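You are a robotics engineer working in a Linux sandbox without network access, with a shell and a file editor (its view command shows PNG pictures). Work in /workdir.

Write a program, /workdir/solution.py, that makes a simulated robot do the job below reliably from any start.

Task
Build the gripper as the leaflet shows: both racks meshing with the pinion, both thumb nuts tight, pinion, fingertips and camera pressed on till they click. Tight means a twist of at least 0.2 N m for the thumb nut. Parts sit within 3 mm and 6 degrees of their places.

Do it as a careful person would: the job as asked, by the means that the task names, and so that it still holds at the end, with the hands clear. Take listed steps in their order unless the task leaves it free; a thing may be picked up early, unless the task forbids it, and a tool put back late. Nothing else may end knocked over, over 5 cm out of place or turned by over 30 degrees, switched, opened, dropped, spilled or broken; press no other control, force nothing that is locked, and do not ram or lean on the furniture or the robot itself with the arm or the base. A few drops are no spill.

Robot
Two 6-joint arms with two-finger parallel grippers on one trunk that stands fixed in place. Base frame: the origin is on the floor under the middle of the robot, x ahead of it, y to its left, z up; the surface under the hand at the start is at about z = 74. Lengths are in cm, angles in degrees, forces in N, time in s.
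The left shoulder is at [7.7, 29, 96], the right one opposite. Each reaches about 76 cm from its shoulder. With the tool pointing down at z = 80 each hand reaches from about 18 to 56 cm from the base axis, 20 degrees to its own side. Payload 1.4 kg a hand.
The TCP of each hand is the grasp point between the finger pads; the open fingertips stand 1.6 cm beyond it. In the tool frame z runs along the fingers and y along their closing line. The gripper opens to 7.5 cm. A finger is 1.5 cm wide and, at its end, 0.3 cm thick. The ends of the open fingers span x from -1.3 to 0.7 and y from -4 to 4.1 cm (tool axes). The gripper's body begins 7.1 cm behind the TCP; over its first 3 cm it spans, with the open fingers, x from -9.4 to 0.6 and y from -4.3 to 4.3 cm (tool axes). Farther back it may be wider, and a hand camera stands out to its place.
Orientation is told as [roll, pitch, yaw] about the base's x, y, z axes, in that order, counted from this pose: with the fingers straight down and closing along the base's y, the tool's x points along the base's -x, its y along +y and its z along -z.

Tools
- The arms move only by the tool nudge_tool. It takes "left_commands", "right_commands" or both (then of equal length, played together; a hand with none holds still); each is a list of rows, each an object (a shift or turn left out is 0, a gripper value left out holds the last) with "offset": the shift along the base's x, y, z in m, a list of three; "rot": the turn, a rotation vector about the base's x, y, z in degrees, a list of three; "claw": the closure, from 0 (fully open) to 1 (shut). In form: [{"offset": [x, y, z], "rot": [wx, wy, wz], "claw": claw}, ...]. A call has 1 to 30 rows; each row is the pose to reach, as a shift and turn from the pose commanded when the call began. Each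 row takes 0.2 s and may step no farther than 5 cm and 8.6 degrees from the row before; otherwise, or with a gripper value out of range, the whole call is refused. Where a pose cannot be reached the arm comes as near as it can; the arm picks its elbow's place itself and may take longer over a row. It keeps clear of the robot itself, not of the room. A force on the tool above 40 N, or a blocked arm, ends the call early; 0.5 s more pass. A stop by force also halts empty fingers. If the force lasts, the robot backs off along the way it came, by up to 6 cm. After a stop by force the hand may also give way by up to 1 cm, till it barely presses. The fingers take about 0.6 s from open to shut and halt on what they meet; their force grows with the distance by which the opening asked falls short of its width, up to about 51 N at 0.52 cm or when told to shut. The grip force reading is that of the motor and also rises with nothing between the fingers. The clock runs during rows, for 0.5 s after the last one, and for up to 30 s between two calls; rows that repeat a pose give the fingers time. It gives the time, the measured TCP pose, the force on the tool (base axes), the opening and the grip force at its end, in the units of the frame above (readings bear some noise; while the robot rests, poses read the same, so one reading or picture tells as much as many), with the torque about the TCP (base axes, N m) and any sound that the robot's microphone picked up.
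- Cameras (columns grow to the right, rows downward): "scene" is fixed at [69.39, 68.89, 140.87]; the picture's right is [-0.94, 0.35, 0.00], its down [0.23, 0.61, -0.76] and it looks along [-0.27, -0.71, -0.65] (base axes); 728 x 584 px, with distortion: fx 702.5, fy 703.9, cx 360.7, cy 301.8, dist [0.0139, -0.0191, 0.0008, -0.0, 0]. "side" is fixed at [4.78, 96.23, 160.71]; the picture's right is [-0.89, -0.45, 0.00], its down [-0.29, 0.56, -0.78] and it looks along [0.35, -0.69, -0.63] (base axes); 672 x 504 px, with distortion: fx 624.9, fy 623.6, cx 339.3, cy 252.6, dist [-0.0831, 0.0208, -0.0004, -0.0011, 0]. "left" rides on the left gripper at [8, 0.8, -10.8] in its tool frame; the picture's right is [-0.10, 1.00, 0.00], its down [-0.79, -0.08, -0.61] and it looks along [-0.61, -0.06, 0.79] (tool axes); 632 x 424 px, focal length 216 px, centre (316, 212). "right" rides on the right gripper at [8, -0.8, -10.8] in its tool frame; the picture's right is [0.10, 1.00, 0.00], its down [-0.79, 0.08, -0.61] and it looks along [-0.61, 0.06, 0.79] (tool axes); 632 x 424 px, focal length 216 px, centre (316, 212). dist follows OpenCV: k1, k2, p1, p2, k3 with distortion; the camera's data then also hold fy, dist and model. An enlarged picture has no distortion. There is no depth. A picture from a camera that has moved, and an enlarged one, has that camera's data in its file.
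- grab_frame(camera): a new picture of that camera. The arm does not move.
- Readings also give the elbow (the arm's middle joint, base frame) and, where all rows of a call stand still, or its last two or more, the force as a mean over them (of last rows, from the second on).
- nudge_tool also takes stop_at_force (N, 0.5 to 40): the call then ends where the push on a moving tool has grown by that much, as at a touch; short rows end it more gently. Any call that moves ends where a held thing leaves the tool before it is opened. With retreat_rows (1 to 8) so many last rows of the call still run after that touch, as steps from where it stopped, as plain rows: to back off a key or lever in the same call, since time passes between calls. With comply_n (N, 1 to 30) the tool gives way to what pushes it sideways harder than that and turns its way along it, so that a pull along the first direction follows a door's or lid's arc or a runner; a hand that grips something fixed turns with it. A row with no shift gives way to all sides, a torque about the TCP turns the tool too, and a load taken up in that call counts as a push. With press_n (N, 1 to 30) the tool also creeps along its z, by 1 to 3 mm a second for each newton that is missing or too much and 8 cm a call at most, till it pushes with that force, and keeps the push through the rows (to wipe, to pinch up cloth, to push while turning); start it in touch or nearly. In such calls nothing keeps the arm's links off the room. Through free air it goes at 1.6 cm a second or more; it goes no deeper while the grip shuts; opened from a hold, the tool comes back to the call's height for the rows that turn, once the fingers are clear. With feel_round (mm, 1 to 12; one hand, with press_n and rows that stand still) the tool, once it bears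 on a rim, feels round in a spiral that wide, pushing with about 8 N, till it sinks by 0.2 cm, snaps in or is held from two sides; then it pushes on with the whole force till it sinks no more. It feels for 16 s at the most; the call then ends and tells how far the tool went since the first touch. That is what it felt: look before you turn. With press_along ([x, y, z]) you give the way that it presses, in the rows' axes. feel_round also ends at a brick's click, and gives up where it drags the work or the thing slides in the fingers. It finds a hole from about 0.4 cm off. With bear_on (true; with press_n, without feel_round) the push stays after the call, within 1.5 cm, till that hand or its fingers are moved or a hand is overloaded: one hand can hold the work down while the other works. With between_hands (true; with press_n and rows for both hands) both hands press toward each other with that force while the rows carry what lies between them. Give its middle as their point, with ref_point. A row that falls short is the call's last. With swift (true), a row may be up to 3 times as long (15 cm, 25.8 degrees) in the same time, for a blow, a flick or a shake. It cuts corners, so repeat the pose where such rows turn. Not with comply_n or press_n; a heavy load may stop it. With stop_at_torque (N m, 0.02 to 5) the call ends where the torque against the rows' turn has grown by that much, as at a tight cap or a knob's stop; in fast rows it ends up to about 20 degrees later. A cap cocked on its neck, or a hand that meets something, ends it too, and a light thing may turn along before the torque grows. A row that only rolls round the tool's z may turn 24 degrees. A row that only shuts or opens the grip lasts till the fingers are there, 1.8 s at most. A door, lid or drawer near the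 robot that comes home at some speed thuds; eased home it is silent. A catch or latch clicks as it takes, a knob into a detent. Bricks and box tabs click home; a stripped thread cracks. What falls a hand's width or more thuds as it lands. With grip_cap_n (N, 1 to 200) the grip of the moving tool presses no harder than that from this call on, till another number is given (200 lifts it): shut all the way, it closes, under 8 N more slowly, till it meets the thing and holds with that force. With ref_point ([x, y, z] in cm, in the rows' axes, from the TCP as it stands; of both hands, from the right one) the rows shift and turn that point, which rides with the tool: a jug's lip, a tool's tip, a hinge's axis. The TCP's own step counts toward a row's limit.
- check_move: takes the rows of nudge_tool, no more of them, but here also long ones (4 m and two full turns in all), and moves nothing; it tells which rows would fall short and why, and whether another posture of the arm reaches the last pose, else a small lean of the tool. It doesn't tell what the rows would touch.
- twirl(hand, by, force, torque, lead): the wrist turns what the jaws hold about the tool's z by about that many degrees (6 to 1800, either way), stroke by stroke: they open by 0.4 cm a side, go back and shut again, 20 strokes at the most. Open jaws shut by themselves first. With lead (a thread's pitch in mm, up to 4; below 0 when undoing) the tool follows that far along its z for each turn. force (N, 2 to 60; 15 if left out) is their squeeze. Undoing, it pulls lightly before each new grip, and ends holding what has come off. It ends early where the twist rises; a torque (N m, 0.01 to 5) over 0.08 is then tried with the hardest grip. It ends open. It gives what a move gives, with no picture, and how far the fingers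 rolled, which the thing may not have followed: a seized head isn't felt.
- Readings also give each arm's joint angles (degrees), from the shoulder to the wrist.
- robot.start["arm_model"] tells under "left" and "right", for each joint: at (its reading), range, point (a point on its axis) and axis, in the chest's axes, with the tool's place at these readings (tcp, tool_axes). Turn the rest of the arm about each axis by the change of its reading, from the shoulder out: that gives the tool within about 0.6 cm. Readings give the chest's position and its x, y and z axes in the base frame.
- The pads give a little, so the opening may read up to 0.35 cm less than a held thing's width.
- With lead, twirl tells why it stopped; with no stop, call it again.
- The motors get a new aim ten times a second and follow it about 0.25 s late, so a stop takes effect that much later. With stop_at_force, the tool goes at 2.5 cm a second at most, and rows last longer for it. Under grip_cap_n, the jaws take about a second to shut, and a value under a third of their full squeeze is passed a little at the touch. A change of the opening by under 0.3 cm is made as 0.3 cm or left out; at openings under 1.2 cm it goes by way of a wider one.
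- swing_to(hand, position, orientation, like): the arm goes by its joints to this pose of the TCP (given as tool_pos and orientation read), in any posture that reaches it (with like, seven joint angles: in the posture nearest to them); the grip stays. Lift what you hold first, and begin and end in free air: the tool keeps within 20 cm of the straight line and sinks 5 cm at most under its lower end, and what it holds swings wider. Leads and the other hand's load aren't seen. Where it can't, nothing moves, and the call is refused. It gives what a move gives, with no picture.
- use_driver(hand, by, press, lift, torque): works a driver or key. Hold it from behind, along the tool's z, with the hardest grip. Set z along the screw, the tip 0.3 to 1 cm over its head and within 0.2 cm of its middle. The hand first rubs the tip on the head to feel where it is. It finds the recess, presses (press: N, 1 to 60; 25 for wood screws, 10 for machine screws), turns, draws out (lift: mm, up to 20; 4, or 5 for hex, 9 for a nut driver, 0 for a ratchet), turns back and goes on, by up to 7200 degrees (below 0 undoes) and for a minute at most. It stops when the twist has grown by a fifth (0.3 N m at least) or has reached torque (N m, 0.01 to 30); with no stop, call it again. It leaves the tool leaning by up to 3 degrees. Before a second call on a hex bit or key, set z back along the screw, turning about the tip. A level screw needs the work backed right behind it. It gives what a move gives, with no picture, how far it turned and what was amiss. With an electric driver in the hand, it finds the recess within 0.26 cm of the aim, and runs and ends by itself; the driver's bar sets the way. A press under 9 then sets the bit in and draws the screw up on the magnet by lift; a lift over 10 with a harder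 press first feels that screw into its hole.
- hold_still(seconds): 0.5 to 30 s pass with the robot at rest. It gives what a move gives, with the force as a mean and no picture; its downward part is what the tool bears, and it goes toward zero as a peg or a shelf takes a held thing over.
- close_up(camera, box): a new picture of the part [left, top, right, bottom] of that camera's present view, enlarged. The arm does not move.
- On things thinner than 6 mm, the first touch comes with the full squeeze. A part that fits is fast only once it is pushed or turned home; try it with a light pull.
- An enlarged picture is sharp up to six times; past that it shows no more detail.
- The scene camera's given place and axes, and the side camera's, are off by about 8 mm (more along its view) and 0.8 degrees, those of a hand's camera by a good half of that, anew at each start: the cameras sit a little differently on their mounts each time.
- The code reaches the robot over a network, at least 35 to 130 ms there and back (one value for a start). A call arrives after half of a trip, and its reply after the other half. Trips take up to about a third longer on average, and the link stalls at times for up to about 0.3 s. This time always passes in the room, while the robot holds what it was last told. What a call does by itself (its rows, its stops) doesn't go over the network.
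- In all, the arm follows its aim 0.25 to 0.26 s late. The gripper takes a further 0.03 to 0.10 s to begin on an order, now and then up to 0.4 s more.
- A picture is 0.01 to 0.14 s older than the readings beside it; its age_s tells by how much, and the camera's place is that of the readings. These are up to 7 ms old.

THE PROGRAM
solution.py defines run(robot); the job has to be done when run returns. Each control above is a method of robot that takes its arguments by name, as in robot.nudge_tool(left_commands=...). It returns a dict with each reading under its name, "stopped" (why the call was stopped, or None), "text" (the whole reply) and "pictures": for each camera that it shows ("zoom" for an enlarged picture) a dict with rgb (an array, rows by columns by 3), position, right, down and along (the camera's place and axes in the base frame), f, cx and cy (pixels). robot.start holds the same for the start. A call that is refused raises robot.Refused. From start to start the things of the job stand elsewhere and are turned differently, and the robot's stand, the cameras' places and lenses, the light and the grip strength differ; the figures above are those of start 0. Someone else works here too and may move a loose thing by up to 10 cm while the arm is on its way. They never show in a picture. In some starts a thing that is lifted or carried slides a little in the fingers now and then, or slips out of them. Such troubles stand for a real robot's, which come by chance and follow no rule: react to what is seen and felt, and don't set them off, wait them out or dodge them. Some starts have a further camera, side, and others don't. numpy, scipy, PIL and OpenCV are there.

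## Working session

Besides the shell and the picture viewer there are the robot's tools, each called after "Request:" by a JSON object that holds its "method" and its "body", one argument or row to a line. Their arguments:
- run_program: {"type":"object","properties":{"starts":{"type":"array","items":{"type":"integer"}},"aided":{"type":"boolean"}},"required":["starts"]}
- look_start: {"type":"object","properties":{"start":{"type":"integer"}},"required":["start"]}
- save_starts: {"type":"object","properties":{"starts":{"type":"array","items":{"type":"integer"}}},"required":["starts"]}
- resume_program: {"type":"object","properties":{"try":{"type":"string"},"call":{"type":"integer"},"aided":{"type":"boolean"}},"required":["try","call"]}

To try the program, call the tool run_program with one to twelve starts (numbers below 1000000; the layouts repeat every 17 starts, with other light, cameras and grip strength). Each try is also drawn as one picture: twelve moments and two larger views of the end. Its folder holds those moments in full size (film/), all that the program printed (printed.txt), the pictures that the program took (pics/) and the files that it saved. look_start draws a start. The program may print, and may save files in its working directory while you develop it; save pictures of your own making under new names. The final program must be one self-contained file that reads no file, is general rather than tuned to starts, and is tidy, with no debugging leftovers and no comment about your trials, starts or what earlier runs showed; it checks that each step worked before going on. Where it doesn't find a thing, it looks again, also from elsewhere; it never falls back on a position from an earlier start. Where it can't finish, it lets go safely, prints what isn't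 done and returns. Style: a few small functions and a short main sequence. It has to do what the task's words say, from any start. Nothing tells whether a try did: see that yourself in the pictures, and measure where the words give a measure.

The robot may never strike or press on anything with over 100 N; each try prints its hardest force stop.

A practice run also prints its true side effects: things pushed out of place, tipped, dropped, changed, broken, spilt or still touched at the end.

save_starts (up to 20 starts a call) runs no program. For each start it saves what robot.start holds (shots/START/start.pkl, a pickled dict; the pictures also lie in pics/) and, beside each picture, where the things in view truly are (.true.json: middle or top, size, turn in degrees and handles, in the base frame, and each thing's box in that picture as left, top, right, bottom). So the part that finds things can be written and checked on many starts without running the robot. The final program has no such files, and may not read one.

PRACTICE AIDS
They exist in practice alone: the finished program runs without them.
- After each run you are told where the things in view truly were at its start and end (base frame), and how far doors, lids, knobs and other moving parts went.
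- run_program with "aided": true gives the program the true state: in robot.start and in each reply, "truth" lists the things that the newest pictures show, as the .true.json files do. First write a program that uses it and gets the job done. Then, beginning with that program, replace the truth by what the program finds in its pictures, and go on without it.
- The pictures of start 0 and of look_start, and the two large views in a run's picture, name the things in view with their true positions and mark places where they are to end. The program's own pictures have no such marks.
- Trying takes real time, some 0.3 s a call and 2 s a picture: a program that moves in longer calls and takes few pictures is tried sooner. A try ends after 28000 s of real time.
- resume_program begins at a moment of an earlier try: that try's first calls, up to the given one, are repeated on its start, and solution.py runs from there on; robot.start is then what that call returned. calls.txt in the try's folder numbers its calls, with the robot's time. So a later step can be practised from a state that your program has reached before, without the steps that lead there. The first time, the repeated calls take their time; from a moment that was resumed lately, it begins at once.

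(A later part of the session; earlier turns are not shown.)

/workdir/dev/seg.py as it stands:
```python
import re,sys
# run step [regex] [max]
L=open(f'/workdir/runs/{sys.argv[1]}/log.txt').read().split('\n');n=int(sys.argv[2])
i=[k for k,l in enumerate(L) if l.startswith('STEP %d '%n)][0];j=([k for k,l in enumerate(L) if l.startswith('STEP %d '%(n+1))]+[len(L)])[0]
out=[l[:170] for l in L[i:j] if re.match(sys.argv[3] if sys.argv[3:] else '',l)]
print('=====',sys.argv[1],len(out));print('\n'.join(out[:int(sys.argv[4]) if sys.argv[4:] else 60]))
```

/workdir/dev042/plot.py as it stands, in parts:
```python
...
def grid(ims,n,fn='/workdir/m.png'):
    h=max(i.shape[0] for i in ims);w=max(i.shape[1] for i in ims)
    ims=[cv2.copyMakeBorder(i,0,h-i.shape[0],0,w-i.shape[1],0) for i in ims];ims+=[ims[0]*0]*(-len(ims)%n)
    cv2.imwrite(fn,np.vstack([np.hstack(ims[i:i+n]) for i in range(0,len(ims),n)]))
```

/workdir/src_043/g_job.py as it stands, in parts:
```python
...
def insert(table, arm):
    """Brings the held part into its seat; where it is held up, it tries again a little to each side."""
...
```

```bash
cd /workdir && cat src/f_plan.py
```

```text
# ---------------------------------------------------------------- choosing hands and grasps

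# Where a part can be pinched, the best first: the closing axis, the width and the point.
GRIPS = dict(body=[(Y, 5.8, (2, 0, 2.6)), (Y, 5.8, (-2, 0, 2.6))],
             servo=[(Y, 2.0, (1, 0, 3.45)), (X, 5.4, (1, 0, 2.9))],
             pinion=[(Y, 2.7, (0, 0, 0.72))],
             bearing=[(Y, 2.2, (0, 0, 0.62))],
             rack=[(Y, 0.81, (1.79, 0, 3.7)), (X, 1.14, (1.79, 0, 3.7))],
             spacer=[(Y, 1.4, (0, 0, 1.5))],
             cover=[(Y, 5.8, (0, 0, 0.3))],
             nut=[(Y, 2.5, (0, 0, 0.85))],
             finger=[(X, 1.29, (0, 1.87, 2.8)), (Y, 1.77, (0, 1.87, 2.8))],
             tip=[(Y, 2.28, (0, 0, 1.4)), (X, 1.49, (0, 0, 1.4)), (Z, 2.5, (0, 0, 1.25))],
             camera=[(X, 2.2, (0, 0, 1.7)), (Y, 1.6, (0, 0, 1.7)), (Z, 3.2, (0, 0, 1.6))])
# In how many turns about its upright axis a part looks the same.
TURNS = dict(pinion=16, bearing=24, spacer=24, nut=24, cover=2, tip=2, camera=2)
# A thumb nut's strokes: their angle and the hand's possible headings in degrees, and the hand's height over the nut.
STROKE, HEADINGS, NUT_GRIP = 180, range(0, 360, 15), 2.2


@cache
def twins(name):
    count = TURNS.get(name, 1)
    return np.array([spin(360 * k / count) for k in range(count)])


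@cache
def grasps(name, off_middle):
    """The tool's poses in the part's frame, all round each closing axis; the width held at each, and its cost."""
    poses, widths, costs = [], [], []
    shifts = [(0, 0), *ring(0.5, 4)] if off_middle else [(0, 0)]
    for (axis, width, point), flip, angle, (dx, dz) in product(GRIPS[name], (1, -1), range(0, 360, 10), shifts):
        along = spin(angle, axis)[:3, :3] @ (X if axis[2] else -Z)
        slant = abs((angle + 45) % 90 - 45) * DEG
        beyond = (0.5 - 0.6 * np.sin(slant)) / np.cos(slant)
        T = pose(point, np.c_[np.cross(flip * axis, along), flip * axis, along]) @ pose([dx, 0, dz + beyond - 1.55])
        if SHAPES[name].distance(apply(T, np.array([[-0.2, 0, 1.1]]))) < 0.1 or dx == dz == 0:
            poses.append(T)
            widths.append(width)
            costs.append(4 * np.hypot(dx, dz) + (width != widths[0]) * (0.2 if name in ("rack", "finger") else 1.5))
    return np.array(poses), np.array(widths), np.array(costs)


def laid(name, R, xy):
    """The part resting on the table with this orientation and with its middle over xy."""
    T, shape = pose(turn=R[:3, :3]), SHAPES[name]
    return pose([*(xy - apply(T, shape.middle)[:2]), TABLE - apply(T, shape.vertices)[:, 2].min()]) @ T


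def free_spots(table, thing, count=11):
    """Places in easy reach, spread over the table, with as much room round them as can be had."""
    grid = np.array(list(product(np.arange(26, 52, 1.5), np.arange(-42, 46, 1.5), [TABLE + 0.3])))
    gaps = CELL * cv2.distanceTransform(table.mat, cv2.DIST_L2, 3)[table.cell(grid)]
    for other in table.things(thing):
        gaps = np.minimum(gaps, other.shape.distance(apply(inv(other.T), grid)))
    spots = []
    for near in [(34, 0), (34, 28), (34, -28), (44, 14), (44, -14), (32, 14), (32, -14), (45, 30), (45, -30), (44, 0), (34, 42)][:count]:
        merit = gaps.clip(max=10) - 0.4 * np.linalg.norm(grid[:, :2] - near, axis=1)
        if gaps.max() > min(thing.shape.radius + 1.5, 6):
            spots.append(grid[np.where(gaps > min(thing.shape.radius + 1.5, 6), merit, -99).argmax(), :2])
            gaps[np.linalg.norm(grid[:, :2] - spots[-1], axis=1) < 5] = 0
    return spots


def strain(arm, tools, lift, slant=0.15, margin=0):
    """How awkward these tool poses are for the arm, if it also has to rise from them; inf if out of reach."""
    cost = np.full(tools.shape[:-2], np.inf)
    lean = np.arccos(-tools[..., 2, 2].clip(-1, 1)) / DEG
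    usable = (np.abs(tools[..., 2, 1]) < slant) & (lean < 62)
    low, high = arm.angles(tools[usable]), arm.angles(raised(tools[usable], lift))
    room = np.minimum(arm.room(low), arm.room(high))
    stretch = np.nan_to_num(50 - np.minimum(low[:, 2], high[:, 2]) / DEG).clip(0)
    fold = np.nan_to_num(-20 - low[:, 3] / DEG).clip(0)
    near = (room > 3) & (tools[usable][:, 0, 3] < 38)
    points = hand_points(4)[0][::4] @ tools[usable][near][:, :3, :3].swapaxes(1, 2) + tools[usable][near][:, None, :3, 3]
    room[near] = np.minimum(room[near], 3 * (off_board(points).min(1) - margin) - 1)
    cost[usable] = np.where(room > 3, np.square([lean[usable] / 30, (16 - room).clip(0) / 10, stretch / 10, fold / 8]).sum(0), np.inf)
    return cost


def stroke_strain(arms, nuts, margin=0):
    """How awkward a stroke on a nut at these poses is, for each arm and each heading that it may start at."""
    tools = np.array([nuts @ tool_pose(NUT_GRIP * Z, yaw) for yaw in HEADINGS])
    cost = np.array([strain(arm, tools, 4, margin=margin) for arm in arms])
    return np.max([np.roll(cost, k, 1) for k in range(STROKE // HEADINGS.step + 1)], 0)


def fits(table, arm, thing, T, grasp, width, spare):
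    """Whether the hand, opened wider than the part by `spare`, can come down round the part at pose T."""
    points, room = hand_points(min(width + spare, OPEN))
    if thing.shape.distance(apply(grasp, np.vstack([points, hand_points(width + 0.2)[0]]))).min() < 0:
        return False
    return all(table.clearance(apply(raised(T @ grasp, up), points), room, table.things(thing)) > 0
               and leeway(arm, arm.angles(raised(T @ grasp, 1.6 * up)), points) > -0.6 * up for up in (0, 1.5, 3))


def hindrance(table, arm, thing, T, grasp, width, seated):
    """The extra cost of this grasp at pose T: inf where the hand has no room, some where its camera sees badly."""
    if not fits(table, arm, thing, T, grasp, width, 0.7 if seated else 1.6):
        return np.inf
    if not seated or thing.name == "body":
        return arm.lookout(T @ grasp, apply(T, thing.shape.middle))
    mouth = raised(T, ENTRY[thing.name])
    arm.lens.camera = mouth @ grasp @ arm.mount
    in_sight = next(arm.lens.group_edges(table.assembly(), table.body, [(thing.shape, mouth, 0.08)], 2))
    ray = np.linspace(apply(mouth, thing.shape.middle), arm.lens.camera[:3, 3], 30)[3:]
    hidden = thing.name == "camera" and table.clearance(ray, np.zeros(len(ray)), table.things(thing)) < 0.7
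    return 16 * hidden + 8 * (len(in_sight) < 130)


def plan(table, thing, seat, off_middle=False):
    """The first move on the part's best way to its seat, which may lead by places on the table.

    Gives the arm, the part's pose (of those that look alike), the grasp, its width, where the part
    goes, and whether that is the seat.
    """
    name, (holds, widths, extra), arms = thing.name, grasps(thing.name, off_middle), table.arms
    between = [side for side in sides(name)[1:] if thing.T[2, 2] - 0.1 < side[2, 2] < 0.45]
    postures = [spin(yaw) for yaw in range(0, 360 // TURNS.get(name, 1), 30)]
    postures += [spin(yaw) @ side for side in between for yaw in range(0, 360, 30)]
    spots = free_spots(table, thing, 5 if off_middle or len(between) > 2 else 11)
    places = [thing.T, *(laid(name, R, xy) for xy in spots for R in postures), seat]
    poses = np.array(places)[:, None] @ twins(name)
    tools = poses[:, :, None] @ holds
    costs = [strain(arm, tools, 5) for arm in arms]
    for arm, T in table.shunned:
        costs[arms.index(arm)] += 6 * np.exp(-(((tools - T) ** 2).sum(-2) @ [3, 3, 3, 0.1]))
    cost = np.concatenate(costs, -1) + np.tile(extra, 2)
    hull = hand_points(3)[0][ConvexHull(hand_points(3)[0]).vertices]
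    lowest = np.array([(rows[..., :3] @ hull.T).min(-1) + rows[..., 3] for rows in tools[..., 2, :]])
    cost[np.tile(lowest < TABLE + 0.05, 2)] = np.inf
    cost[-1] *= 5
    checked = set()
    while True:
        best, rest = cost.min(1), np.r_[np.full(len(places) - 1, np.inf), 0]
        for _ in range(4):
            onward = (best + rest[:, None])[1:]
            total = best + onward.min(0) + 4
            rest[:-1] = total.min(1)[:-1]
        if rest[0] == np.inf and not off_middle:
            return plan(table, thing, seat, True)
        if rest[0] == np.inf:
            raise Trouble(f"there is no way to bring the {name} to its seat")
        stops, here = [], 0
        while here != len(places) - 1:
            g = total[here].argmin()
            there = onward[:, g].argmin() + 1
            stops += [(k, cost[k, :, g].argmin(), g) for k in (here, there)]
            here = there
        if checked.issuperset(stops):
            (_, twin, g), (there, last_twin, _) = stops[:2]
            plan.info = rest[0], len(stops) // 2, len(checked)  # dev
            return (arms[g // len(holds)], poses[0, twin], holds[g % len(holds)], widths[g % len(holds)],
                    poses[there, last_twin], len(stops) == 2)
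        for k, twin, g in set(stops) - checked:
            a, h = divmod(g, len(holds))
            cost[k, twin, g] += hindrance(table, arms[a], thing, poses[k, twin], holds[h], widths[h], k == len(places) - 1)
        checked.update(stops)


def spare_place(table, arm):
    """The easiest free place for the held part, on the side that is about lowest now."""
    held, T = arm.held, arm.tool() @ arm.held.T
    side = max((side @ twin for side in sides(held.name) for twin in twins(held.name)), key=lambda side: side[2, :3] @ T[2, :3])
    places = np.array([laid(held.name, spin(yaw) @ side, xy) for xy in free_spots(table, held) for yaw in range(0, 360, 20)])
    cost = strain(arm, places @ inv(held.T), 5, 1.0) + np.linalg.norm(places[:, :3, 3] - T[:3, 3], axis=1) / 20
    order = np.argsort(cost)
    return next((T for T in places[order[:40]] if fits(table, arm, held, T, inv(held.T), held.width, 1.6)), places[order[0]])


def awkwardness(arms, bodies):
    """How hard the work on a body at each of these poses would be, with the fingers straight down."""
    def each(tools):
        return np.array([strain(arm, bodies @ np.array(tools)[:, None], 5) for arm in arms])
    cost = each([tool_pose((0, -3.94, 4.3), -90, -35), tool_pose((0, -3.94, 4.3), 90, 40)]).min((0, 1))
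    for stud in (STUD, BACK @ STUD):
        cost += stroke_strain(arms, bodies @ raised(stud, 3), 2).min((0, 1))
    for z in (5, 13):
        cost += 2 * each([tool_pose((0, 0, z), yaw) for yaw in (0, 180)]).min((0, 1))
    return cost


def can_take(table, thing):
    holds, widths, _ = grasps(thing.name, True)
    poses = thing.T @ twins(thing.name)[:12]
    cost = np.array([strain(arm, poses[:, None] @ holds, 5) for arm in table.arms])
    return any(fits(table, table.arms[a], thing, poses[twin], holds[g], widths[g], 1.9)
               for a, twin, g in np.argwhere(cost < np.inf)[np.argsort(cost[cost < np.inf])[:120]])


def leaves_room(table, T):
    """Whether each part can still be taken when the gripper grows at pose T, or has crept toward that part."""
    trial = Table(table.arms)
    for name, _, _ in STEPS:
        for thing in table.loose:
            way = (thing.middle - T[:3, 3]) * [1, 1, 0]
            trial.body = pose(2 * unit(way)) @ T
            if thing.name == name and np.linalg.norm(way) < 28 and not can_take(trial, thing) and can_take(Table(table.arms), thing):
                return False
        trial.body = T
        trial.built.append((name, inv(T) @ trial.seat()))
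    return True


def work_places(table, body):
    """Poses for the body that make the work easy, the best first; its present one counts as somewhat better."""
    poses = np.array([body.T] + [pose([x, y, TABLE]) @ spin(yaw)
                                 for x, y, yaw in product(np.arange(33, 47, 2.5), np.arange(-35, 41, 2.5), range(0, 360, 20))])
    cost = np.max([awkwardness(table.arms, pose(dx * X) @ poses) for dx in (-3.5, 1)], 0)
    cost[1:] += 1.5 + np.linalg.norm(poses[1:, :2, 3] - [37, 0], axis=1) / 40
    outline = np.array(list(product(np.linspace(-6.6, 6.6, 9), np.linspace(-4.8, 2.9, 6), [0.6])))
    cramped = np.full((1, 3), np.inf)
    for k in np.argsort(cost)[:np.isfinite(cost).sum()]:
        points = apply(poses[k], outline)
        free = k == 0 or table.mat[table.cell(points)].all() and all(
            thing.shape.distance(apply(inv(thing.T), points)).min() > 2.5 for thing in table.things(body))
        if free and cdist(cramped, [poses[k, :3, 3]]).min() > 2.5:
            if leaves_room(table, poses[k]):
                yield poses[k]
            else:
                cramped = np.vstack([cramped, poses[k, :3, 3]])


# ---------------------------------------------------------------- the leaflet's steps

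# Each part, the earlier one that it goes on (0 is the body), and its seat in that one's frame.
PITCH_RADIUS = 1.2
RACK, STUD, BACK = pose([0.41, -1.875, 2.7]), pose([5.2, 0, 3.2]), spin(180)
STEPS = [("servo", 0, pose([0, 0, 0.5])), ("pinion", 1, pose([0, 0, 3.9])), ("bearing", 2, pose([0, 0, 1.0])),
         ("rack", 0, RACK), ("rack", 0, BACK @ RACK), ("spacer", 0, STUD), ("spacer", 0, BACK @ STUD),
         ("cover", 0, pose([0, 0, 5.5])), ("nut", 0, raised(STUD, 3.58)), ("nut", 0, BACK @ raised(STUD, 3.58)),
         ("finger", 4, pose([1.79, 0, 3.45])), ("finger", 5, pose([1.79, 0, 3.45])),
         ("tip", 11, pose([0, 1.875, 4.0])), ("tip", 12, pose([0, 1.875, 4.0])), ("camera", 0, pose([0, -3.94, 1.72]))]
# How far above its seat a part meets what guides it, and the parts that click home.
ENTRY = dict(servo=2.65, pinion=0.42, bearing=0.8, rack=0.82, spacer=4.3, cover=2.0, nut=0.72, finger=1.35, tip=2.0, camera=1.1)
CLICKS = ("pinion", "tip", "camera")
# How far outside of its seat a part comes down, to pass the pinion or the cover.
DETOUR = dict(rack=0.6, camera=2.0)
# How far above its seat a part is caught by its chamfer or its teeth, so that a sideways shove centres it.
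CAUGHT = dict(pinion=0.36, rack=0.62, camera=1.0)
```

```bash
cd /workdir && cat src/g_job.py
```

```text
# ---------------------------------------------------------------- taking and leaving parts

def pick(table, arm, thing, grasp, width):
    """Looks at the part on the way down, and takes it."""
    top = thing.top - apply(thing.T @ grasp, 1.55 * Z)[2]
    hover = arm.above(thing.T @ grasp, top + 3.0)
    outward = arm.lookout(hover, thing.middle)
    arm.opening = min(width + 1.8, OPEN)
    table.travel(arm, pose(outward * X) @ hover)
    table.loose.remove(thing)
    table.lost = thing.middle
    locate(table, arm, thing, 1.5)
    if outward > 1:
        table.travel(arm, arm.above(thing.T @ grasp, top + 2.5))
    arm.line(arm.above(thing.T @ grasp, top + 0.6), 0.7)
    if not arm.lookout(arm.tool(), thing.middle):
        locate(table, arm, thing, 0.5)
    arm.line(thing.T @ grasp, 0.5)
    arm.settle(thing.T @ grasp)
    log("settled", error(arm.tool(), thing.T @ grasp))
    arm.open_to(0)
    T = inv(arm.tool()) @ thing.T
    arm.held = Thing(thing.name, pose([0, -(T @ grasp)[1, 3], 0]) @ T, width=width)
    if holding(arm):
        arm.rise(3.5)
        if outward := arm.lookout(arm.tool(), apply(arm.tool(), arm.held.middle)):
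            table.travel(arm, pose(outward * X) @ arm.tool())
    check_hold(arm)


def let_go(table, arm):
    """Opens the hand as far as there is room, and rises clear of the part; gives the part as it was left."""
    held, thing = arm.held, Thing(arm.held.name, arm.tool() @ arm.held.T)
    spare = next((spare for spare in (1.8, 1.2) if fits(table, arm, thing, thing.T, inv(held.T), held.width, spare)), 0.7)
    arm.open_to(held.width + spare)
    arm.held, table.lost = None, thing.middle
    arm.rise(thing.top - apply(arm.tool(), 1.55 * Z)[2] + 2.5)
    return thing


def put_down(table, arm, goal):
    """Sets the held part on the table; gives it as it stands there."""
    table.travel(arm, arm.above(goal @ inv(arm.held.T), 2.5))
    with suppress(Trouble):
        check_hold(arm)
    if not holding(arm):
        raise Trouble(f"the {arm.held.name} is not in the hand")
    arm.line(raised(goal @ inv(arm.held.T), -0.4), 0.5)
    log("put", error(goal, arm.tool() @ arm.held.T))
    thing = let_go(table, arm)
    return Thing(thing.name, pose((thing.middle - apply(goal, thing.shape.middle)) * [1, 1, 0]) @ goal)


def fetch(table, name, goal):
    """Takes a part of this kind, by way of the table if need be, so that it can go to the goal; gives the arm."""
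    parts = [thing for thing in table.loose if thing.name == name]
    if not parts:
        raise Trouble(f"the {name} is not to be found")
    thing = min(parts, key=lambda thing: np.linalg.norm(thing.middle - goal[:3, 3]))
    for _ in range(6):
        arm, thing.T, grasp, width, place, last = plan(table, thing, goal)
        log("==", name, arm.side, plan.info[1], "w", width, "at", thing.middle.round(), "lean", *(round(np.sign((T @ grasp)[2, 0]) * -np.arccos(-(T @ grasp)[2, 2].clip(-1, 1)) / DEG) for T in (thing.T, place)))
        table.make_way(arm)
        table.trying = arm, thing.T @ grasp
        pick(table, arm, thing, grasp, width)
        table.trying = arm, place @ grasp
        if last:
            arm.held.T = arm.held.T @ inv(place) @ goal
            return arm
        thing = put_down(table, arm, place)
        table.loose.append(thing)
    raise Trouble(f"the {name} cannot be held as its seat needs")


# ---------------------------------------------------------------- building parts in

def detour(table):
    """The shift from over the next part's seat to where it passes the parts that are built in."""
    return pose(-DETOUR.get(STEPS[len(table.built) - 1][0], 0) * table.seat()[:3, 1])


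def line_up(table, arm, shift):
    """Brings the held part by sight to where the shoulder alone will lower it to its shifted seat; gives the way left."""
    held = arm.held
    lever = 0 if TURNS.get(held.name) == 24 else held.shape.radius
    for look in range(7):
        mouth = shift @ table.seat()
        _, beside, tilt = arm.miss(held.T, mouth, lever)
        gap = (arm.tool() @ held.T)[2, 3] - mouth[2, 3]
        log("line_up", look, "beside", beside, "tilt", tilt / DEG, "gap", gap)
        if gap > 1.3 or beside > 0.45 or tilt > 3 * DEG:
            if gap < 1:
                arm.rise(1.5 - gap)
            goal = mouth @ inv(held.T)
            if held.name in DETOUR and gap > 1.3:
                for height in (gap + 0.3, 0.65) if look else (0.65,):
                    arm.line(raised(detour(table) @ goal, height), 1.0)
            arc = arm.jacobian(arm.solve(goal))[:3, 1]
            arm.line(pose(arc / arc[2] * 0.65) @ goal, 1.0)
        elif gap < 0.18:
            arm.dip(gap - 0.55)
        elif beside > 0.035 + 0.007 * look:
            arm.trim(held.T, mouth, lever)
        else:
            return gap
        sight(table, arm)
    return (arm.tool() @ held.T)[2, 3] - (shift @ table.seat())[2, 3]


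def shove(table, name, off):
    """The sideways force that centres a part which is caught at the mouth of its seat; else none."""
    across = table.body[:3, 1]
    way = -across * (across @ off[:3]) if name == "rack" else -off[:3] * [1, 1, 0]
    caught = name in CAUGHT and off[2] < CAUGHT[name] and 0.05 < np.linalg.norm(way) < 0.5
    return unit(way) * min(1.2 + 13 * np.linalg.norm(way), 4) * caught


def sink(table, arm, height):
    """Takes the part down from this height for as long as it gives way or is in line; gives where it ends, 0 if home."""
    held = arm.held
    clicks = held.name in CLICKS
    forces = [19, 25, 30] if clicks else [5, 5, 8] if held.name == "rack" else [5, 8]
    while "snap" not in arm.sounds or not clicks:
        off = sight(table, arm)
        log("sink", off)
        if off[2] < 0.17 and not clicks:
            break
        aside = shove(table, held.name, off)
        if 0.4 < off[2] < height - 0.25 and not aside.any():
            arm.line(raised(table.seat(), -0.15) @ inv(held.T), 0.6)
        elif forces and (aside.any() or np.hypot(*off[:2]) < (0.2 if off[2] < ENTRY[held.name] - 0.25 else 0.1)):
            arm.press((arm.tool() @ held.T)[:3, 3], forces.pop(0), aside)
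        else:
            return max(off[2], 0.01)
        height = off[2]
    return 0


def insert(table, arm):
    """Brings the held part into its seat; where it is held up, it tries again a little to each side."""
    held, arm.sounds = arm.held, ""
    height = entry = ENTRY[held.name]
    for x, y in [(0, 0), (0, 0), (1, 0), (-1, 0), (0, 1), (0, -1), (0, 0)]:
        aside = table.body[:3, :2] @ (x, y)
        if height > entry - 0.7:
            arm.dip(line_up(table, arm, pose(0.06 * aside + entry * Z)) + 0.55)
            height = entry
        else:
            arm.rise(0.6)
            arm.line(pose(0.2 * aside - 0.15 * Z) @ table.seat() @ inv(held.T), 0.6)
        height = sink(table, arm, height)
        if height == 0:
            return
    raise Trouble(f"the {held.name} does not go home")


def leave(table, arm):
    """Lets go of the part in its seat, and makes sure that it sits there."""
    name, seat, k = arm.held.name, inv(table.body) @ table.seat(), len(table.built)
    let_go(table, arm)
    table.built.append((name, seat))
    pictures = [find_body(table, arm), *side_picture(table, arm)]
    pictures[0] = arm.look(apply(table.body @ seat, SHAPES[name].vertices))
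    at, score = refit(table, pictures, k, [0.2, 0.2, 0.2, 0.03, 0.03, 0.1])
    own = refit(table, pictures[:1], k, [0.2, 0.2, 0.2, 0.03, 0.03, 0.1])  # dev
    if name not in CLICKS and (score < 0.3 or np.linalg.norm(change(seat, at)[:3]) > 0.25):
        table.built.pop()
        table.loose += [Thing(name, table.body @ at)] * (score > 0.35)
        raise Trouble(f"the {name} does not sit in its place")
    if name in PLAY:
        table.built[k] = name, refit(table, pictures, k)[0]


# ---------------------------------------------------------------- tightening the thumb nuts

# A nut's height in the body when it is down, and the pitch of its thread.
NUT_DOWN, PITCH = 6.15, 0.1
# The twists (N m, beyond what free turning takes) that show a tight nut: alone, and with the body turning along.
FIRM, STIFF = 0.27, 0.22


def stroke(table, arm, k, usual):
    """Turns the k-th part, a nut, piece by piece till it feels firm; gives the angle turned and the twist after each piece.

    The hand presses the body on the table meanwhile, so that it stays.
    """
    arm.open_to(0)
    if abs(arm.gap - 2.4) > 0.3:
        raise Trouble("the nut is not between the fingers")
    axis, twists, nut = arm.tool()[:3, 3], [], table.built[k][1]
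    piece = 15 if nut[2, 3] < NUT_DOWN + 0.1 else 30
    path = np.array([q + arm.load(q, axis, -14 * Z) for q in arm.round_about(arm.tool(), axis, -STROKE, 7.6)])
    arm.play(np.linspace(arm.q, path[0], 4)[1:])
    for rows in np.split(path[1:], STROKE // piece):
        arm.play(rows)
        twists.append(arm.reply[arm.side + "_torque"][2])
        table.built[k] = "nut", raised(nut, -min(PITCH * piece * len(twists) / 360, nut[2, 3] - NUT_DOWN))
        if twists[-1] > usual + FIRM or len(twists) > 1 and min(twists[-2:]) > usual + STIFF:
            break
    log("stroke", str(np.array(twists).round(2)), "usual", usual, "gap", arm.gap, arm.reply[arm.side + "_wrist_force"], true("nut"))
    arm.rest()
    arm.open_to(3.6)
    return piece * len(twists), twists


def screw_down(table, k):
    """Turns the k-th part, a thumb nut, till it is down and tight."""
    nut = table.built[k][1]
    cost = stroke_strain(table.arms, table.body @ nut)
    if cost.min() == np.inf:
        raise Trouble("the nut is out of reach")
    a, heading = np.unravel_index(cost.argmin(), cost.shape)
    arm, hold = table.arms[a], raised(nut, NUT_DOWN - nut[2, 3]) @ tool_pose(NUT_GRIP * Z, HEADINGS[heading])
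    table.make_way(arm)
    arm.opening = 4.0
    table.travel(arm, raised(table.body @ hold, 3))
    for height in (1.9, 0):
        find_body(table, arm, 1.0)
        start = raised(level(table.body) @ hold, height)
        arm.line(start, 0.6)
        arm.settle(start)
    for _ in range(24):
        usual, before = np.median(table.free_twists), table.body
        turn, twists = stroke(table, arm, k, usual)
        arm.follow(arm.round_about(start, start[:3, 3], -turn, 20)[::-1], 2.8, swift=True)
        find_body(table, arm, 1.0, [before @ nut @ spin(-a) @ inv(nut) for a in (7, 14, 21, 28) if turn < STROKE or twists[-1] > usual + STIFF])
        if twists[-1] > usual + (STIFF if change(before, table.body)[5] < -5 * DEG else FIRM):
            arm.rise(3.5)
            if table.built[k][1][2, 3] > NUT_DOWN + 0.2:
                raise Trouble("the nut jams before it is down")
            return
        table.free_twists += twists
        start = level(table.body) @ hold
        arm.settle(start)
    raise Trouble("the nut does not get tight")


# ---------------------------------------------------------------- the job

def place_body(table):
    """Stands the body where the hands can work on it from above."""
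    body = next((thing for thing in table.loose if thing.name == "body"), None)
    if body is None:
        raise Trouble("the body is not to be found")
    for goal in islice(work_places(table, body), 6):
        if np.all(goal == body.T):
            break
        try:
            plan(table, body, goal)
        except Trouble:
            continue
        table.loose.append(body := put_down(table, fetch(table, "body", goal), goal))
        break
    table.loose.remove(body)
    table.body = body.T


def build_in(table):
    """Brings the leaflet's next part to its seat."""
    name = STEPS[len(table.built) - 1][0]
    arm = fetch(table, name, table.seat())
    table.travel(arm, arm.above(detour(table) @ table.seat() @ inv(arm.held.T), ENTRY[name] + 2.5))
    arm.anchor()
    checkpoint("hover", arm.side)
    check_hold(arm)
    find_body(table, arm, 1.5)
    post_helper(table, arm, ENTRY[name] + 0.4)
    sight(table, arm)
    insert(table, arm)
    leave(table, arm)
    log("TRUE", true(name))


def free_hands(table):
    """Sets down what a hand still holds, and lifts the hands off the work."""
    for arm in table.arms:
        arm.rest()
        if holding(arm):
            arm.rise(5)
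            table.make_way(arm)
            put_down(table, arm, spare_place(table, arm))
        elif arm is not table.helper and arm.tool()[2, 3] < TABLE + 16:
            if arm.opening == 0:
                arm.open_to(max(arm.gap, arm.held.width if arm.held else 0) + 0.8)
            arm.rise(4)
        if arm.held:
            table.lost, arm.held = arm.tool()[:3, 3], None
    table.make_way()


def persist(table, step, *details):
    """Tries a step again after trouble, with free hands and after looking for what has got lost."""
    for attempt in range(7):
        try:
            if attempt:
                free_hands(table)
            if attempt and step is not survey:
                search(table, attempt > 2)
            return step(table, *details)
        except Trouble as trouble:
            log("TROUBLE", trouble, true(None))
            table.shunned += [table.trying] * (table.trying is not None)
            table.trying, cause = None, trouble
    raise cause


def run(robot):
    table, done = Table([Arm(robot, side) for side in ("left", "right")]), 0
    try:
        persist(table, survey)
        persist(table, place_body)
        for name, _, _ in STEPS:
            checkpoint("begin")
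            persist(table, build_in)
            if name == "nut":
                checkpoint("screw")
                for k in reversed([k for k, (part, _) in enumerate(table.built) if part == "nut"]):
                    persist(table, screw_down, k)
            done += 1
    except Trouble as trouble:
        print(f"Not done, since {trouble}:", ", ".join(name for name, _, _ in STEPS[done:]))
    with suppress(Trouble):
        free_hands(table)
```

```bash
cd /workdir && python3 dev/seg.py 043_start61 9 'identify|pick|held|==|TROUBLE|put|sink|settled' 90 2>&1 | cut -c1-220
```

```text
===== 043_start61 11
== nut right 1 w 2.5 at [55. -5. 75.] lean -11 -9
pick 0.6 6.42 [1.1 2.4 -1.6 -0.1 0.1 -0.0]
pick 0.58 6.05 [0.1 1.1 0.2 -0.1 0.1 -0.0]
settled [0.0 -0.1 -0.1 -0.6 -0.2 0.1]
held 0 0.69 0.69 [-0.7 -0.1 -0.1 0.4 -0.5 0.1] gap -0.16
held 0 0.68 0.68 [-0.1 -0.0 0.1 0.1 -0.1 0.0] gap -0.16
held 1 0.68 0.68 [-0.7 -0.0 0.7 0.2 -1.0 -0.0] gap -0.16
held 1 0.66 0.66 [0.0 0.0 -0.0 0.0 0.1 -0.1] gap -0.16
held 1 0.67 0.67 [-0.0 0.0 0.0 0.0 -0.1 -0.1] gap -0.16
held 1 0.69 0.69 [0.1 -0.0 -0.1 0.1 0.2 0.1] gap -0.16
sink [-0.6 -0.1 0.9 -0.7 1.4 0.4]
```

```bash
cd /workdir && cat dev/seg.py; ls runs/043_start61 | head -60; ls runs/043_start61/pics | wc -l; cat dev/tail2.txt
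```

```text
import re,sys
# run step [regex] [max]
L=open(f'/workdir/runs/{sys.argv[1]}/log.txt').read().split('\n');n=int(sys.argv[2])
i=[k for k,l in enumerate(L) if l.startswith('STEP %d '%n)][0];j=([k for k,l in enumerate(L) if l.startswith('STEP %d '%(n+1))]+[len(L)])[0]
out=[l[:170] for l in L[i:j] if re.match(sys.argv[3] if sys.argv[3:] else '',l)]
print('=====',sys.argv[1],len(out));print('\n'.join(out[:int(sys.argv[4]) if sys.argv[4:] else 60]))
10begin_993.pkl
10screw_775.pkl
1begin_137.pkl
2begin_203.pkl
3begin_274.pkl
4begin_333.pkl
5begin_444.pkl
6begin_551.pkl
7begin_601.pkl
8begin_651.pkl
9begin_733.pkl
calls.txt
film
film.png
log.txt
pics
printed.txt
replies.txt
solution.py
start.pkl
1938


import pickle, sys, time, types
_run = run


def true(name):
    return "call %d t %s" % (Proxy.n, Proxy.t)


def log(*items):
    print(*(f"[{' '.join(f'{v:.1f}' for v in i * np.repeat([10, 1 / DEG], 3))}]" if np.shape(i) == (6,) else
            round(i, 2) if isinstance(i, float) else i for i in items), file=open('log.txt', 'a'))


class Proxy:
    n, t, table = 0, 0, None

    def __init__(s, robot):
        s._r, s.start = robot, robot.start

    def __getattr__(s, k):
        if k.startswith('_'):
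            raise AttributeError(k)
        f = getattr(s._r, k)
        if isinstance(f, type):
            return f

        def g(**a):
            Proxy.n += 1
            if Proxy.n > 3300:
                raise Trouble('dev abort')
            r = f(**a)
            Proxy.t = r.get('t', Proxy.t)
            with open('replies.txt', 'a') as o:
                o.write(f"#{Proxy.n} {k} {({x: y for x, y in a.items() if 'commands' not in x})} rows={len(a.get('left_commands', a.get('right_commands', [])))}\n{r['text']}\n")
            if r.get('stopped') or r.get('heard'):
                log('#%d' % Proxy.n, 'stopped:', r.get('stopped'), 'heard:', r.get('heard'))
            return r
        return g


def checkpoint(tag, side=None):
    table = Proxy.table
    keep = [(a.robot, a.reply, a.lens.smooth, a.lens.rgb) for a in table.arms]
    for a in table.arms:
        a.robot = a.reply = a.lens.smooth = a.lens.rgb = None
    if tag != 'hover':
        with suppress(Exception):
            pickle.dump((Proxy.n, table, side), open(f'{len(table.built)}{tag}_{Proxy.n}.pkl', 'wb'))
    for a, k in zip(table.arms, keep):
        a.robot, a.reply, a.lens.smooth, a.lens.rgb = k
    if tag == 'begin':
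        log('STEP', len(table.built), 'call', Proxy.n, 't', Proxy.t, 'cpu %.0f' % time.process_time())


def run(robot):
    np.set_printoptions(precision=2, suppress=True, linewidth=200)
    module = sys.modules['main'] = types.ModuleType('main')
    for c in (Table, Arm, Thing, Shape, Picture):
        c.__module__ = 'main'
        setattr(module, c.__name__, c)
    init = Table.__init__

    def grab(t, arms):
        init(t, arms)
        Proxy.table = Proxy.table or t
    Table.__init__ = grab
    pickle.dump(robot.start, open('start.pkl', 'wb'))
    _run(Proxy(robot))
    print('built', len(Proxy.table.built) - 1, 'calls', Proxy.n, 't', Proxy.t)
```

```bash
cd /workdir && python3 dev/seg.py 043_start61 10 'identify|pick|==|TROUBLE|put|sink|settled|#|refit|TRUE' 130 2>&1 | cut -c1-200
```

```text
===== 043_start61 129
== nut left 1 w 2.5 at [39. 14. 75.] lean -1 1
pick 0.62 5.97 [-0.3 -1.8 -0.2 -0.1 -0.0 0.0]
pick 0.6 5.54 [-0.2 -0.3 -0.3 0.0 0.1 0.0]
settled [0.6 -0.7 1.1 -0.1 -0.2 0.0]
#1003 stopped: stopped in row 6 (left hand): the held thing left the tool; the commanded pose is now the measured one heard: None
TROUBLE the left arm was stopped: stopped in row 6 (left hand): the held thing left the tool; the commanded pose is now the measured one call 1004 t 1304.1
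identify [27.2 16.  74.8] 2.4 [('nut', 2.8), ('nut', 1.0)]
== nut left 2 w 2.5 at [27. 15. 75.] lean -40 50
pick 0.44 2.74 [-0.4 2.9 -1.1 0.2 -0.1 -0.6]
pick 0.46 2.94 [-0.5 0.1 -0.7 0.1 -0.1 0.3]
settled [0.6 -0.6 0.6 0.1 -0.2 -0.1]
put [2.0 -0.9 2.6 -0.5 -0.2 0.2]
== nut right 1 w 2.5 at [ 34. -27.  75.] lean 0 -1
pick 0.69 7.51 [1.3 1.0 0.1 0.0 -0.1 0.0]
pick 0.64 6.94 [-0.1 1.2 -0.6 0.0 -0.0 0.0]
settled [1.4 0.4 0.2 0.0 -0.4 0.2]
#1048 stopped: stopped in row 10 (right hand): the held thing left the tool; the commanded pose is now the measured one heard: thud
TROUBLE the right arm was stopped: stopped in row 10 (right hand): the held thing left the tool; the commanded pose is now the measured one call 1049 t 1413.6
identify [ 22.5 -11.   74.8] 2.98 [('nut', 3.6), ('nut', 2.8)]
identify [ 22.4 -10.7  74.4] 2.98 [('nut', 4.1), ('nut', 2.9)]
== nut right 1 w 2.5 at [ 22. -11.  75.] lean 0 1
pick 0.53 4.49 [0.4 -0.4 -2.5 0.1 0.2 0.0]
pick 0.52 4.16 [-0.6 0.3 -0.4 0.0 0.2 0.0]
settled [4.8 5.5 -0.5 1.2 -1.3 0.0]
sink [-2.0 -1.2 3.1 -0.7 1.4 0.1]
sink [-2.0 -1.2 3.1 -0.7 1.4 0.1]
sink [-0.8 -0.9 3.0 -0.7 0.9 0.2]
sink [-0.7 -0.9 3.0 -0.7 0.9 0.2]
sink [-0.7 -0.9 3.0 -0.7 1.0 0.2]
sink [-2.3 -1.6 3.1 -0.8 1.4 0.2]
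sink [-2.2 -0.5 3.1 -0.5 1.1 0.2]
sink [-1.0 -2.2 3.1 -1.2 0.8 0.2]
sink [-2.0 -1.1 3.0 -0.7 1.1 0.2]
TROUBLE the nut does not go home call 1211 t 1585.3
put [-3.7 -0.5 -4.6 -0.2 0.7 0.2]
identify [ 37.6 -24.   74.8] 2.66 [('nut', 3.4), ('nut', 2.2)]
identify [ 37.6 -24.1  74.3] 2.66 [('nut', 3.0), ('nut', 2.7)]
== nut right 1 w 2.5 at [ 38. -24.  75.] lean -1 0
pick 0.44 3.7 [-2.7 -3.0 -3.5 -0.1 0.2 0.0]
pick 0.48 4.46 [0.1 -0.3 -0.7 0.1 0.1 -0.0]
settled [0.4 -0.7 0.2 0.1 0.1 -0.0]
sink [-1.3 -1.1 3.2 -0.6 1.1 0.1]
sink [-1.4 -1.1 3.3 -0.7 1.2 0.1]
sink [-2.0 -1.5 4.1 -1.0 1.7 0.1]
sink [-2.2 -1.0 4.3 -1.1 1.8 0.1]
sink [-2.2 -1.0 4.1 -0.1 0.4 0.1]
sink [-2.0 -0.9 4.1 -0.1 0.4 0.1]
sink [-1.0 -0.3 2.9 0.6 -0.5 0.1]
sink [-1.8 -0.9 3.9 -0.0 0.2 0.1]
sink [-2.1 -1.3 2.9 0.1 -0.5 0.1]
sink [-2.8 -0.7 4.2 -0.1 0.5 0.1]
sink [-1.9 -0.1 2.9 0.7 -0.4 0.1]
sink [-1.9 -0.0 2.9 0.7 -0.4 0.1]
sink [-1.9 -0.1 2.9 0.8 -0.4 0.1]
sink [-1.1 -1.6 2.9 0.3 -0.8 0.2]
sink [-2.1 -2.1 4.1 -0.5 0.1 0.2]
sink [-2.4 -1.7 4.1 -0.4 0.1 0.2]
sink [-1.5 -1.0 2.8 0.4 -0.9 0.2]
sink [-1.5 -1.1 2.9 0.2 -0.7 0.2]
sink [-1.6 -1.1 2.9 0.1 -0.8 0.2]
TROUBLE the nut does not go home call 1462 t 1830.5
put [-4.6 -0.3 -5.2 -0.3 0.7 -0.0]
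identify [ 37.5 -24.   74.8] 2.62 [('nut', 3.3), ('nut', 2.3)]
identify [ 37.4 -24.1  74.5] 2.62 [('nut', 3.9), ('nut', 2.8)]
== nut right 1 w 2.5 at [ 37. -24.  75.] lean -1 0
pick 0.54 4.86 [0.4 1.0 -4.1 -0.2 0.1 -0.0]
pick 0.55 5.18 [-0.3 1.5 -1.4 0.2 -0.1 -0.0]
settled [1.8 0.8 -1.0 0.1 -0.4 0.2]
sink [-1.3 -1.3 3.5 -1.6 1.1 0.3]
sink [-1.3 -1.2 3.4 -1.4 1.1 0.3]
sink [-1.4 -1.3 3.4 -1.5 1.1 0.3]
sink [-1.4 -1.3 3.5 -1.7 1.2 0.3]
sink [-1.3 -1.3 3.5 -1.5 1.1 0.3]
sink [-1.3 -1.3 3.5 -1.5 1.1 0.3]
sink [-1.0 -0.9 3.5 -1.5 1.2 0.3]
sink [-1.1 -0.8 3.4 -1.3 1.2 0.3]
sink [-1.1 -0.8 3.4 -1.3 1.1 0.3]
sink [-2.0 -1.5 3.5 -1.5 1.4 0.3]
sink [-2.2 -0.4 3.5 -1.2 1.5 0.2]
sink [-1.1 -1.9 3.5 -1.7 1.2 0.3]
sink [-1.5 -1.2 3.5 -1.6 1.4 0.3]
sink [-1.5 -1.2 3.5 -1.5 1.5 0.3]
sink [-1.5 -1.2 3.5 -1.5 1.4 0.3]
TROUBLE the nut does not go home call 1649 t 2025.5
put [-3.8 -0.5 -5.1 -0.2 0.7 -0.1]
identify [ 37.5 -24.   74.8] 2.85 [('nut', 3.4), ('nut', 2.6)]
identify [ 37.6 -23.9  74.3] 2.85 [('nut', 3.5), ('nut', 2.6)]
== nut right 1 w 2.5 at [ 38. -24.  75.] lean 2 0
pick 0.49 4.36 [0.7 5.3 -3.7 0.2 -0.1 0.0]
pick 0.51 4.89 [-0.2 0.5 -0.8 0.2 -0.2 -0.0]
settled [-0.6 0.6 -0.1 0.1 -0.1 0.2]
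sink [-1.8 -1.0 3.2 -0.6 0.7 0.0]
sink [-2.0 -1.0 3.3 -0.6 0.8 0.0]
sink [-1.7 -0.8 3.2 -0.5 0.6 0.0]
sink [-1.7 -0.8 3.2 -0.7 0.7 0.1]
sink [-1.8 -0.8 3.2 -0.6 0.7 0.1]
sink [-1.9 -0.9 3.1 -0.6 0.8 0.1]
sink [-2.5 -0.2 3.2 -0.6 1.0 0.1]
sink [-1.7 -1.4 3.2 -1.0 0.8 0.2]
sink [-2.4 -0.8 3.3 -1.0 1.1 0.2]
TROUBLE the nut does not go home call 1841 t 2228.0
put [-1.8 -0.8 -5.1 -0.1 0.4 -0.1]
identify [ 37.8 -24.2  74.8] 2.84 [('nut', 3.5), ('nut', 2.7)]
identify [ 37.8 -24.   74.3] 2.84 [('nut', 3.4), ('nut', 2.4)]
== nut right 2 w 2.5 at [ 38. -25.  75.] lean -8 -10
pick 0.44 3.35 [0.7 3.9 -3.3 0.2 0.0 -0.0]
pick 0.46 3.85 [-0.3 0.9 -1.2 0.2 -0.1 -0.0]
settled [-0.1 -0.3 -0.7 -0.4 0.2 0.2]
put [0.6 2.4 0.2 0.5 -0.5 0.2]
== nut left 1 w 2.5 at [28. 18. 75.] lean 0 0
pick 0.5 3.91 [0.5 -0.4 -4.0 0.1 0.1 0.0]
pick 0.54 4.38 [0.2 0.4 -0.7 0.2 -0.0 0.0]
settled [4.3 -1.6 -0.6 -0.5 -0.7 0.1]
sink [-1.1 1.1 2.8 0.1 1.1 0.5]
sink [-1.1 1.2 2.8 0.3 1.1 0.5]
sink [-1.1 0.9 2.8 0.1 1.0 0.6]
sink [-1.3 1.5 2.8 0.2 1.0 0.9]
sink [-1.3 1.5 2.9 0.2 0.9 1.0]
sink [-1.3 1.4 2.8 0.2 1.0 1.0]
sink [-1.8 2.6 2.9 0.4 1.0 1.3]
sink [-1.8 1.9 3.3 -0.4 0.8 1.5]
sink [-0.4 1.9 2.9 -0.5 0.4 1.7]
sink [-0.4 1.8 2.9 -0.5 0.3 1.7]
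sink [-0.3 1.8 2.8 -0.5 0.4 1.8]
sink [0.1 0.7 2.1 -1.1 0.3 1.9]
sink [0.2 0.6 -9.7 -1.0 0.4 2.0]
refit nut 2 0.19 [0.1 0.1 -0.6 -0.1 0.9 -0.1]
refit nut 1 0.13 [0.3 0.1 -0.6 0.2 0.2 -0.5]
TROUBLE the nut does not sit in its place call 2170 t 2557.8
```

```bash
cd /workdir/runs/043_start61 && ls pics | sed -n '1,8p'; ls pics | tail -4; sed -n '1045,1075p' calls.txt | cut -c1-160; cat ../../dev/plot.py
```

```text
000_left.json
000_left.png
000_right.json
000_right.png
000_scene.json
000_scene.png
000_side.json
000_side.png
981_zoom.json
981_zoom.png
994_zoom.json
994_zoom.png
1045 1407.7 s nudge_tool
1046 1409.5 s nudge_tool
1047 1409.6 s close_up
1048 1412.9 s nudge_tool
1049 1413.6 s swing_to
1050 1414.4 s nudge_tool
1051 1415.2 s nudge_tool
1052 1416.4 s nudge_tool
1053 1418.4 s nudge_tool
1054 1424.6 s nudge_tool
1055 1431.2 s nudge_tool
1056 1431.3 s grab_frame
1057 1438.0 s nudge_tool
1058 1444.6 s nudge_tool
1059 1447.6 s nudge_tool
1060 1447.7 s grab_frame
1061 1450.5 s nudge_tool
1062 1450.6 s close_up
1063 1457.7 s nudge_tool
1064 1460.8 s nudge_tool
1065 1467.5 s nudge_tool
1066 1470.1 s nudge_tool
1067 1470.1 s close_up
1068 1477.6 s nudge_tool
1069 1479.4 s nudge_tool
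1070 1479.5 s close_up
1071 1481.5 s nudge_tool
1072 1481.6 s close_up
1073 1483.6 s nudge_tool
1074 1484.9 s nudge_tool
1075 1486.3 s nudge_tool
import numpy as np,cv2
def panel(series,w=420,h=300,title='',xl=None,yl=None,line=False):
    im=np.full((h,w,3),255,np.uint8)
    X=np.concatenate([np.asarray(s[0],float) for s in series]);Y=np.concatenate([np.asarray(s[1],float) for s in series])
    xl=xl or (X.min(),X.max());yl=yl or (Y.min(),Y.max())
    f=lambda x,y:(int(35+(x-xl[0])/(xl[1]-xl[0]+1e-9)*(w-45)),int(h-18-(y-yl[0])/(yl[1]-yl[0]+1e-9)*(h-35)))
    for ax,l in enumerate((xl,yl)):
        st=10**np.floor(np.log10((l[1]-l[0]+1e-9)/3));st*=[1,2,5][int(np.searchsorted([7,15],(l[1]-l[0])/st))]
        for t in np.arange(np.ceil(l[0]/st)*st,l[1]+1e-9,st):
            a,b=(f(t,yl[0]),f(t,yl[1])) if ax==0 else (f(xl[0],t),f(xl[1],t))
            cv2.line(im,a,b,(220,220,220));cv2.putText(im,'%g'%round(t,6),(a[0]-8,h-4) if ax==0 else (0,a[1]+4),0,.35,(0,0,0))
    for s,c in zip(series,[(255,0,0),(0,0,255),(0,150,0),(0,140,255),(200,0,200),(0,0,0)]*3):
        P=[f(x,y) for x,y in zip(*s)]
        for p in P: cv2.circle(im,p,2,c,-1)
        if line: cv2.polylines(im,[np.array(P)],0,c)
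    cv2.putText(im,title,(40,12),0,.45,(0,0,0));return im
def grid(ims,n,fn='/workdir/m.png'):
    h=max(i.shape[0] for i in ims);w=max(i.shape[1] for i in ims)
    ims=[cv2.copyMakeBorder(i,0,h-i.shape[0],0,w-i.shape[1],0) for i in ims];ims+=[ims[0]*0]*(-len(ims)%n)
    cv2.imwrite(fn,np.vstack([np.hstack(ims[i:i+n]) for i in range(0,len(ims),n)]))
```

```bash
cd /workdir/runs/043_start61 && ls pics | grep zoom.png | sort -n | awk -F_ '$1>=985 && $1<=1110' | tr '\n' ' '; python3 - <<'E'
import sys,cv2,glob,os
sys.path.insert(0,'/workdir/dev')
from plot import grid
fs=sorted([f for f in glob.glob('pics/*zoom.png') if 990<=int(os.path.basename(f).split('_')[0])<=1100],key=lambda f:int(os.path.basename(f).split('_')[0]))
ims=[]
for f in fs[:16]:
    i=cv2.resize(cv2.imread(f),(395,265));cv2.putText(i,os.path.basename(f),(5,15),0,.5,(0,255,255));ims.append(i)
grid(ims,4)
E
```

```text
994_zoom.png 1012_zoom.png 1035_zoom.png 1049_zoom.png 1056_zoom.png 1058_zoom.png 1078_zoom.png 1084_zoom.png 1086_zoom.png 1090_zoom.png 1092_zoom.png 1099_zoom.png 1101_zoom.png 1106_zoom.png 
```

View /workdir/m.png

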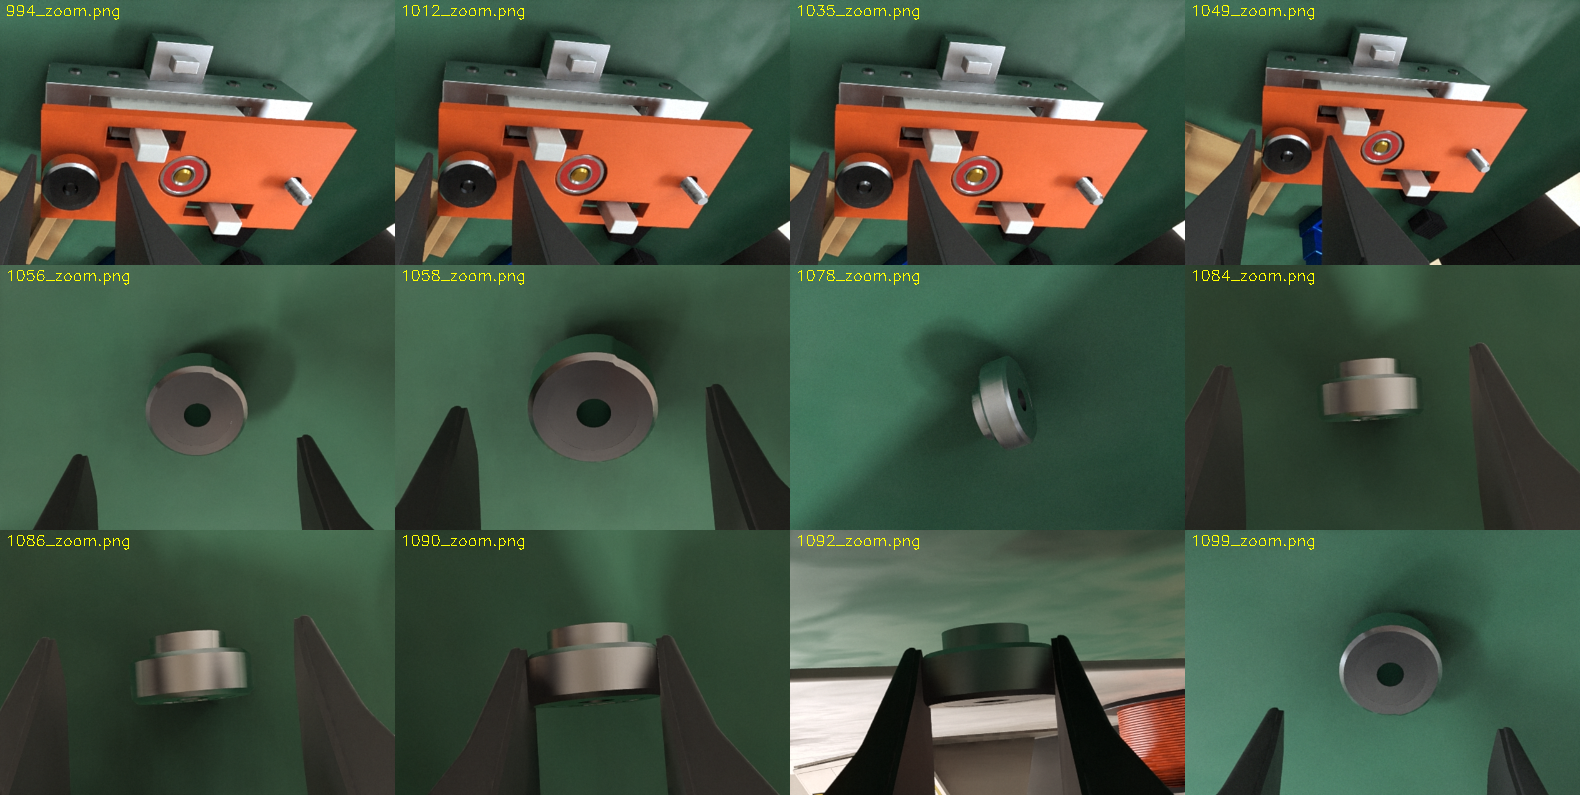

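```bash
cd /workdir/runs/043_start61 && python3 - <<'E'
import sys,cv2,glob,os
sys.path.insert(0,'/workdir/dev')
from plot import grid
fs=sorted([f for f in glob.glob('pics/*zoom.png') if 1107<=int(os.path.basename(f).split('_')[0])<=1200],key=lambda f:int(os.path.basename(f).split('_')[0]))
ims=[]
for f in fs[:12]:
    i=cv2.resize(cv2.imread(f),(395,265));cv2.putText(i,os.path.basename(f),(5,15),0,.5,(0,255,255));ims.append(i)
grid(ims,4)
E
```

```text
(no output)
```

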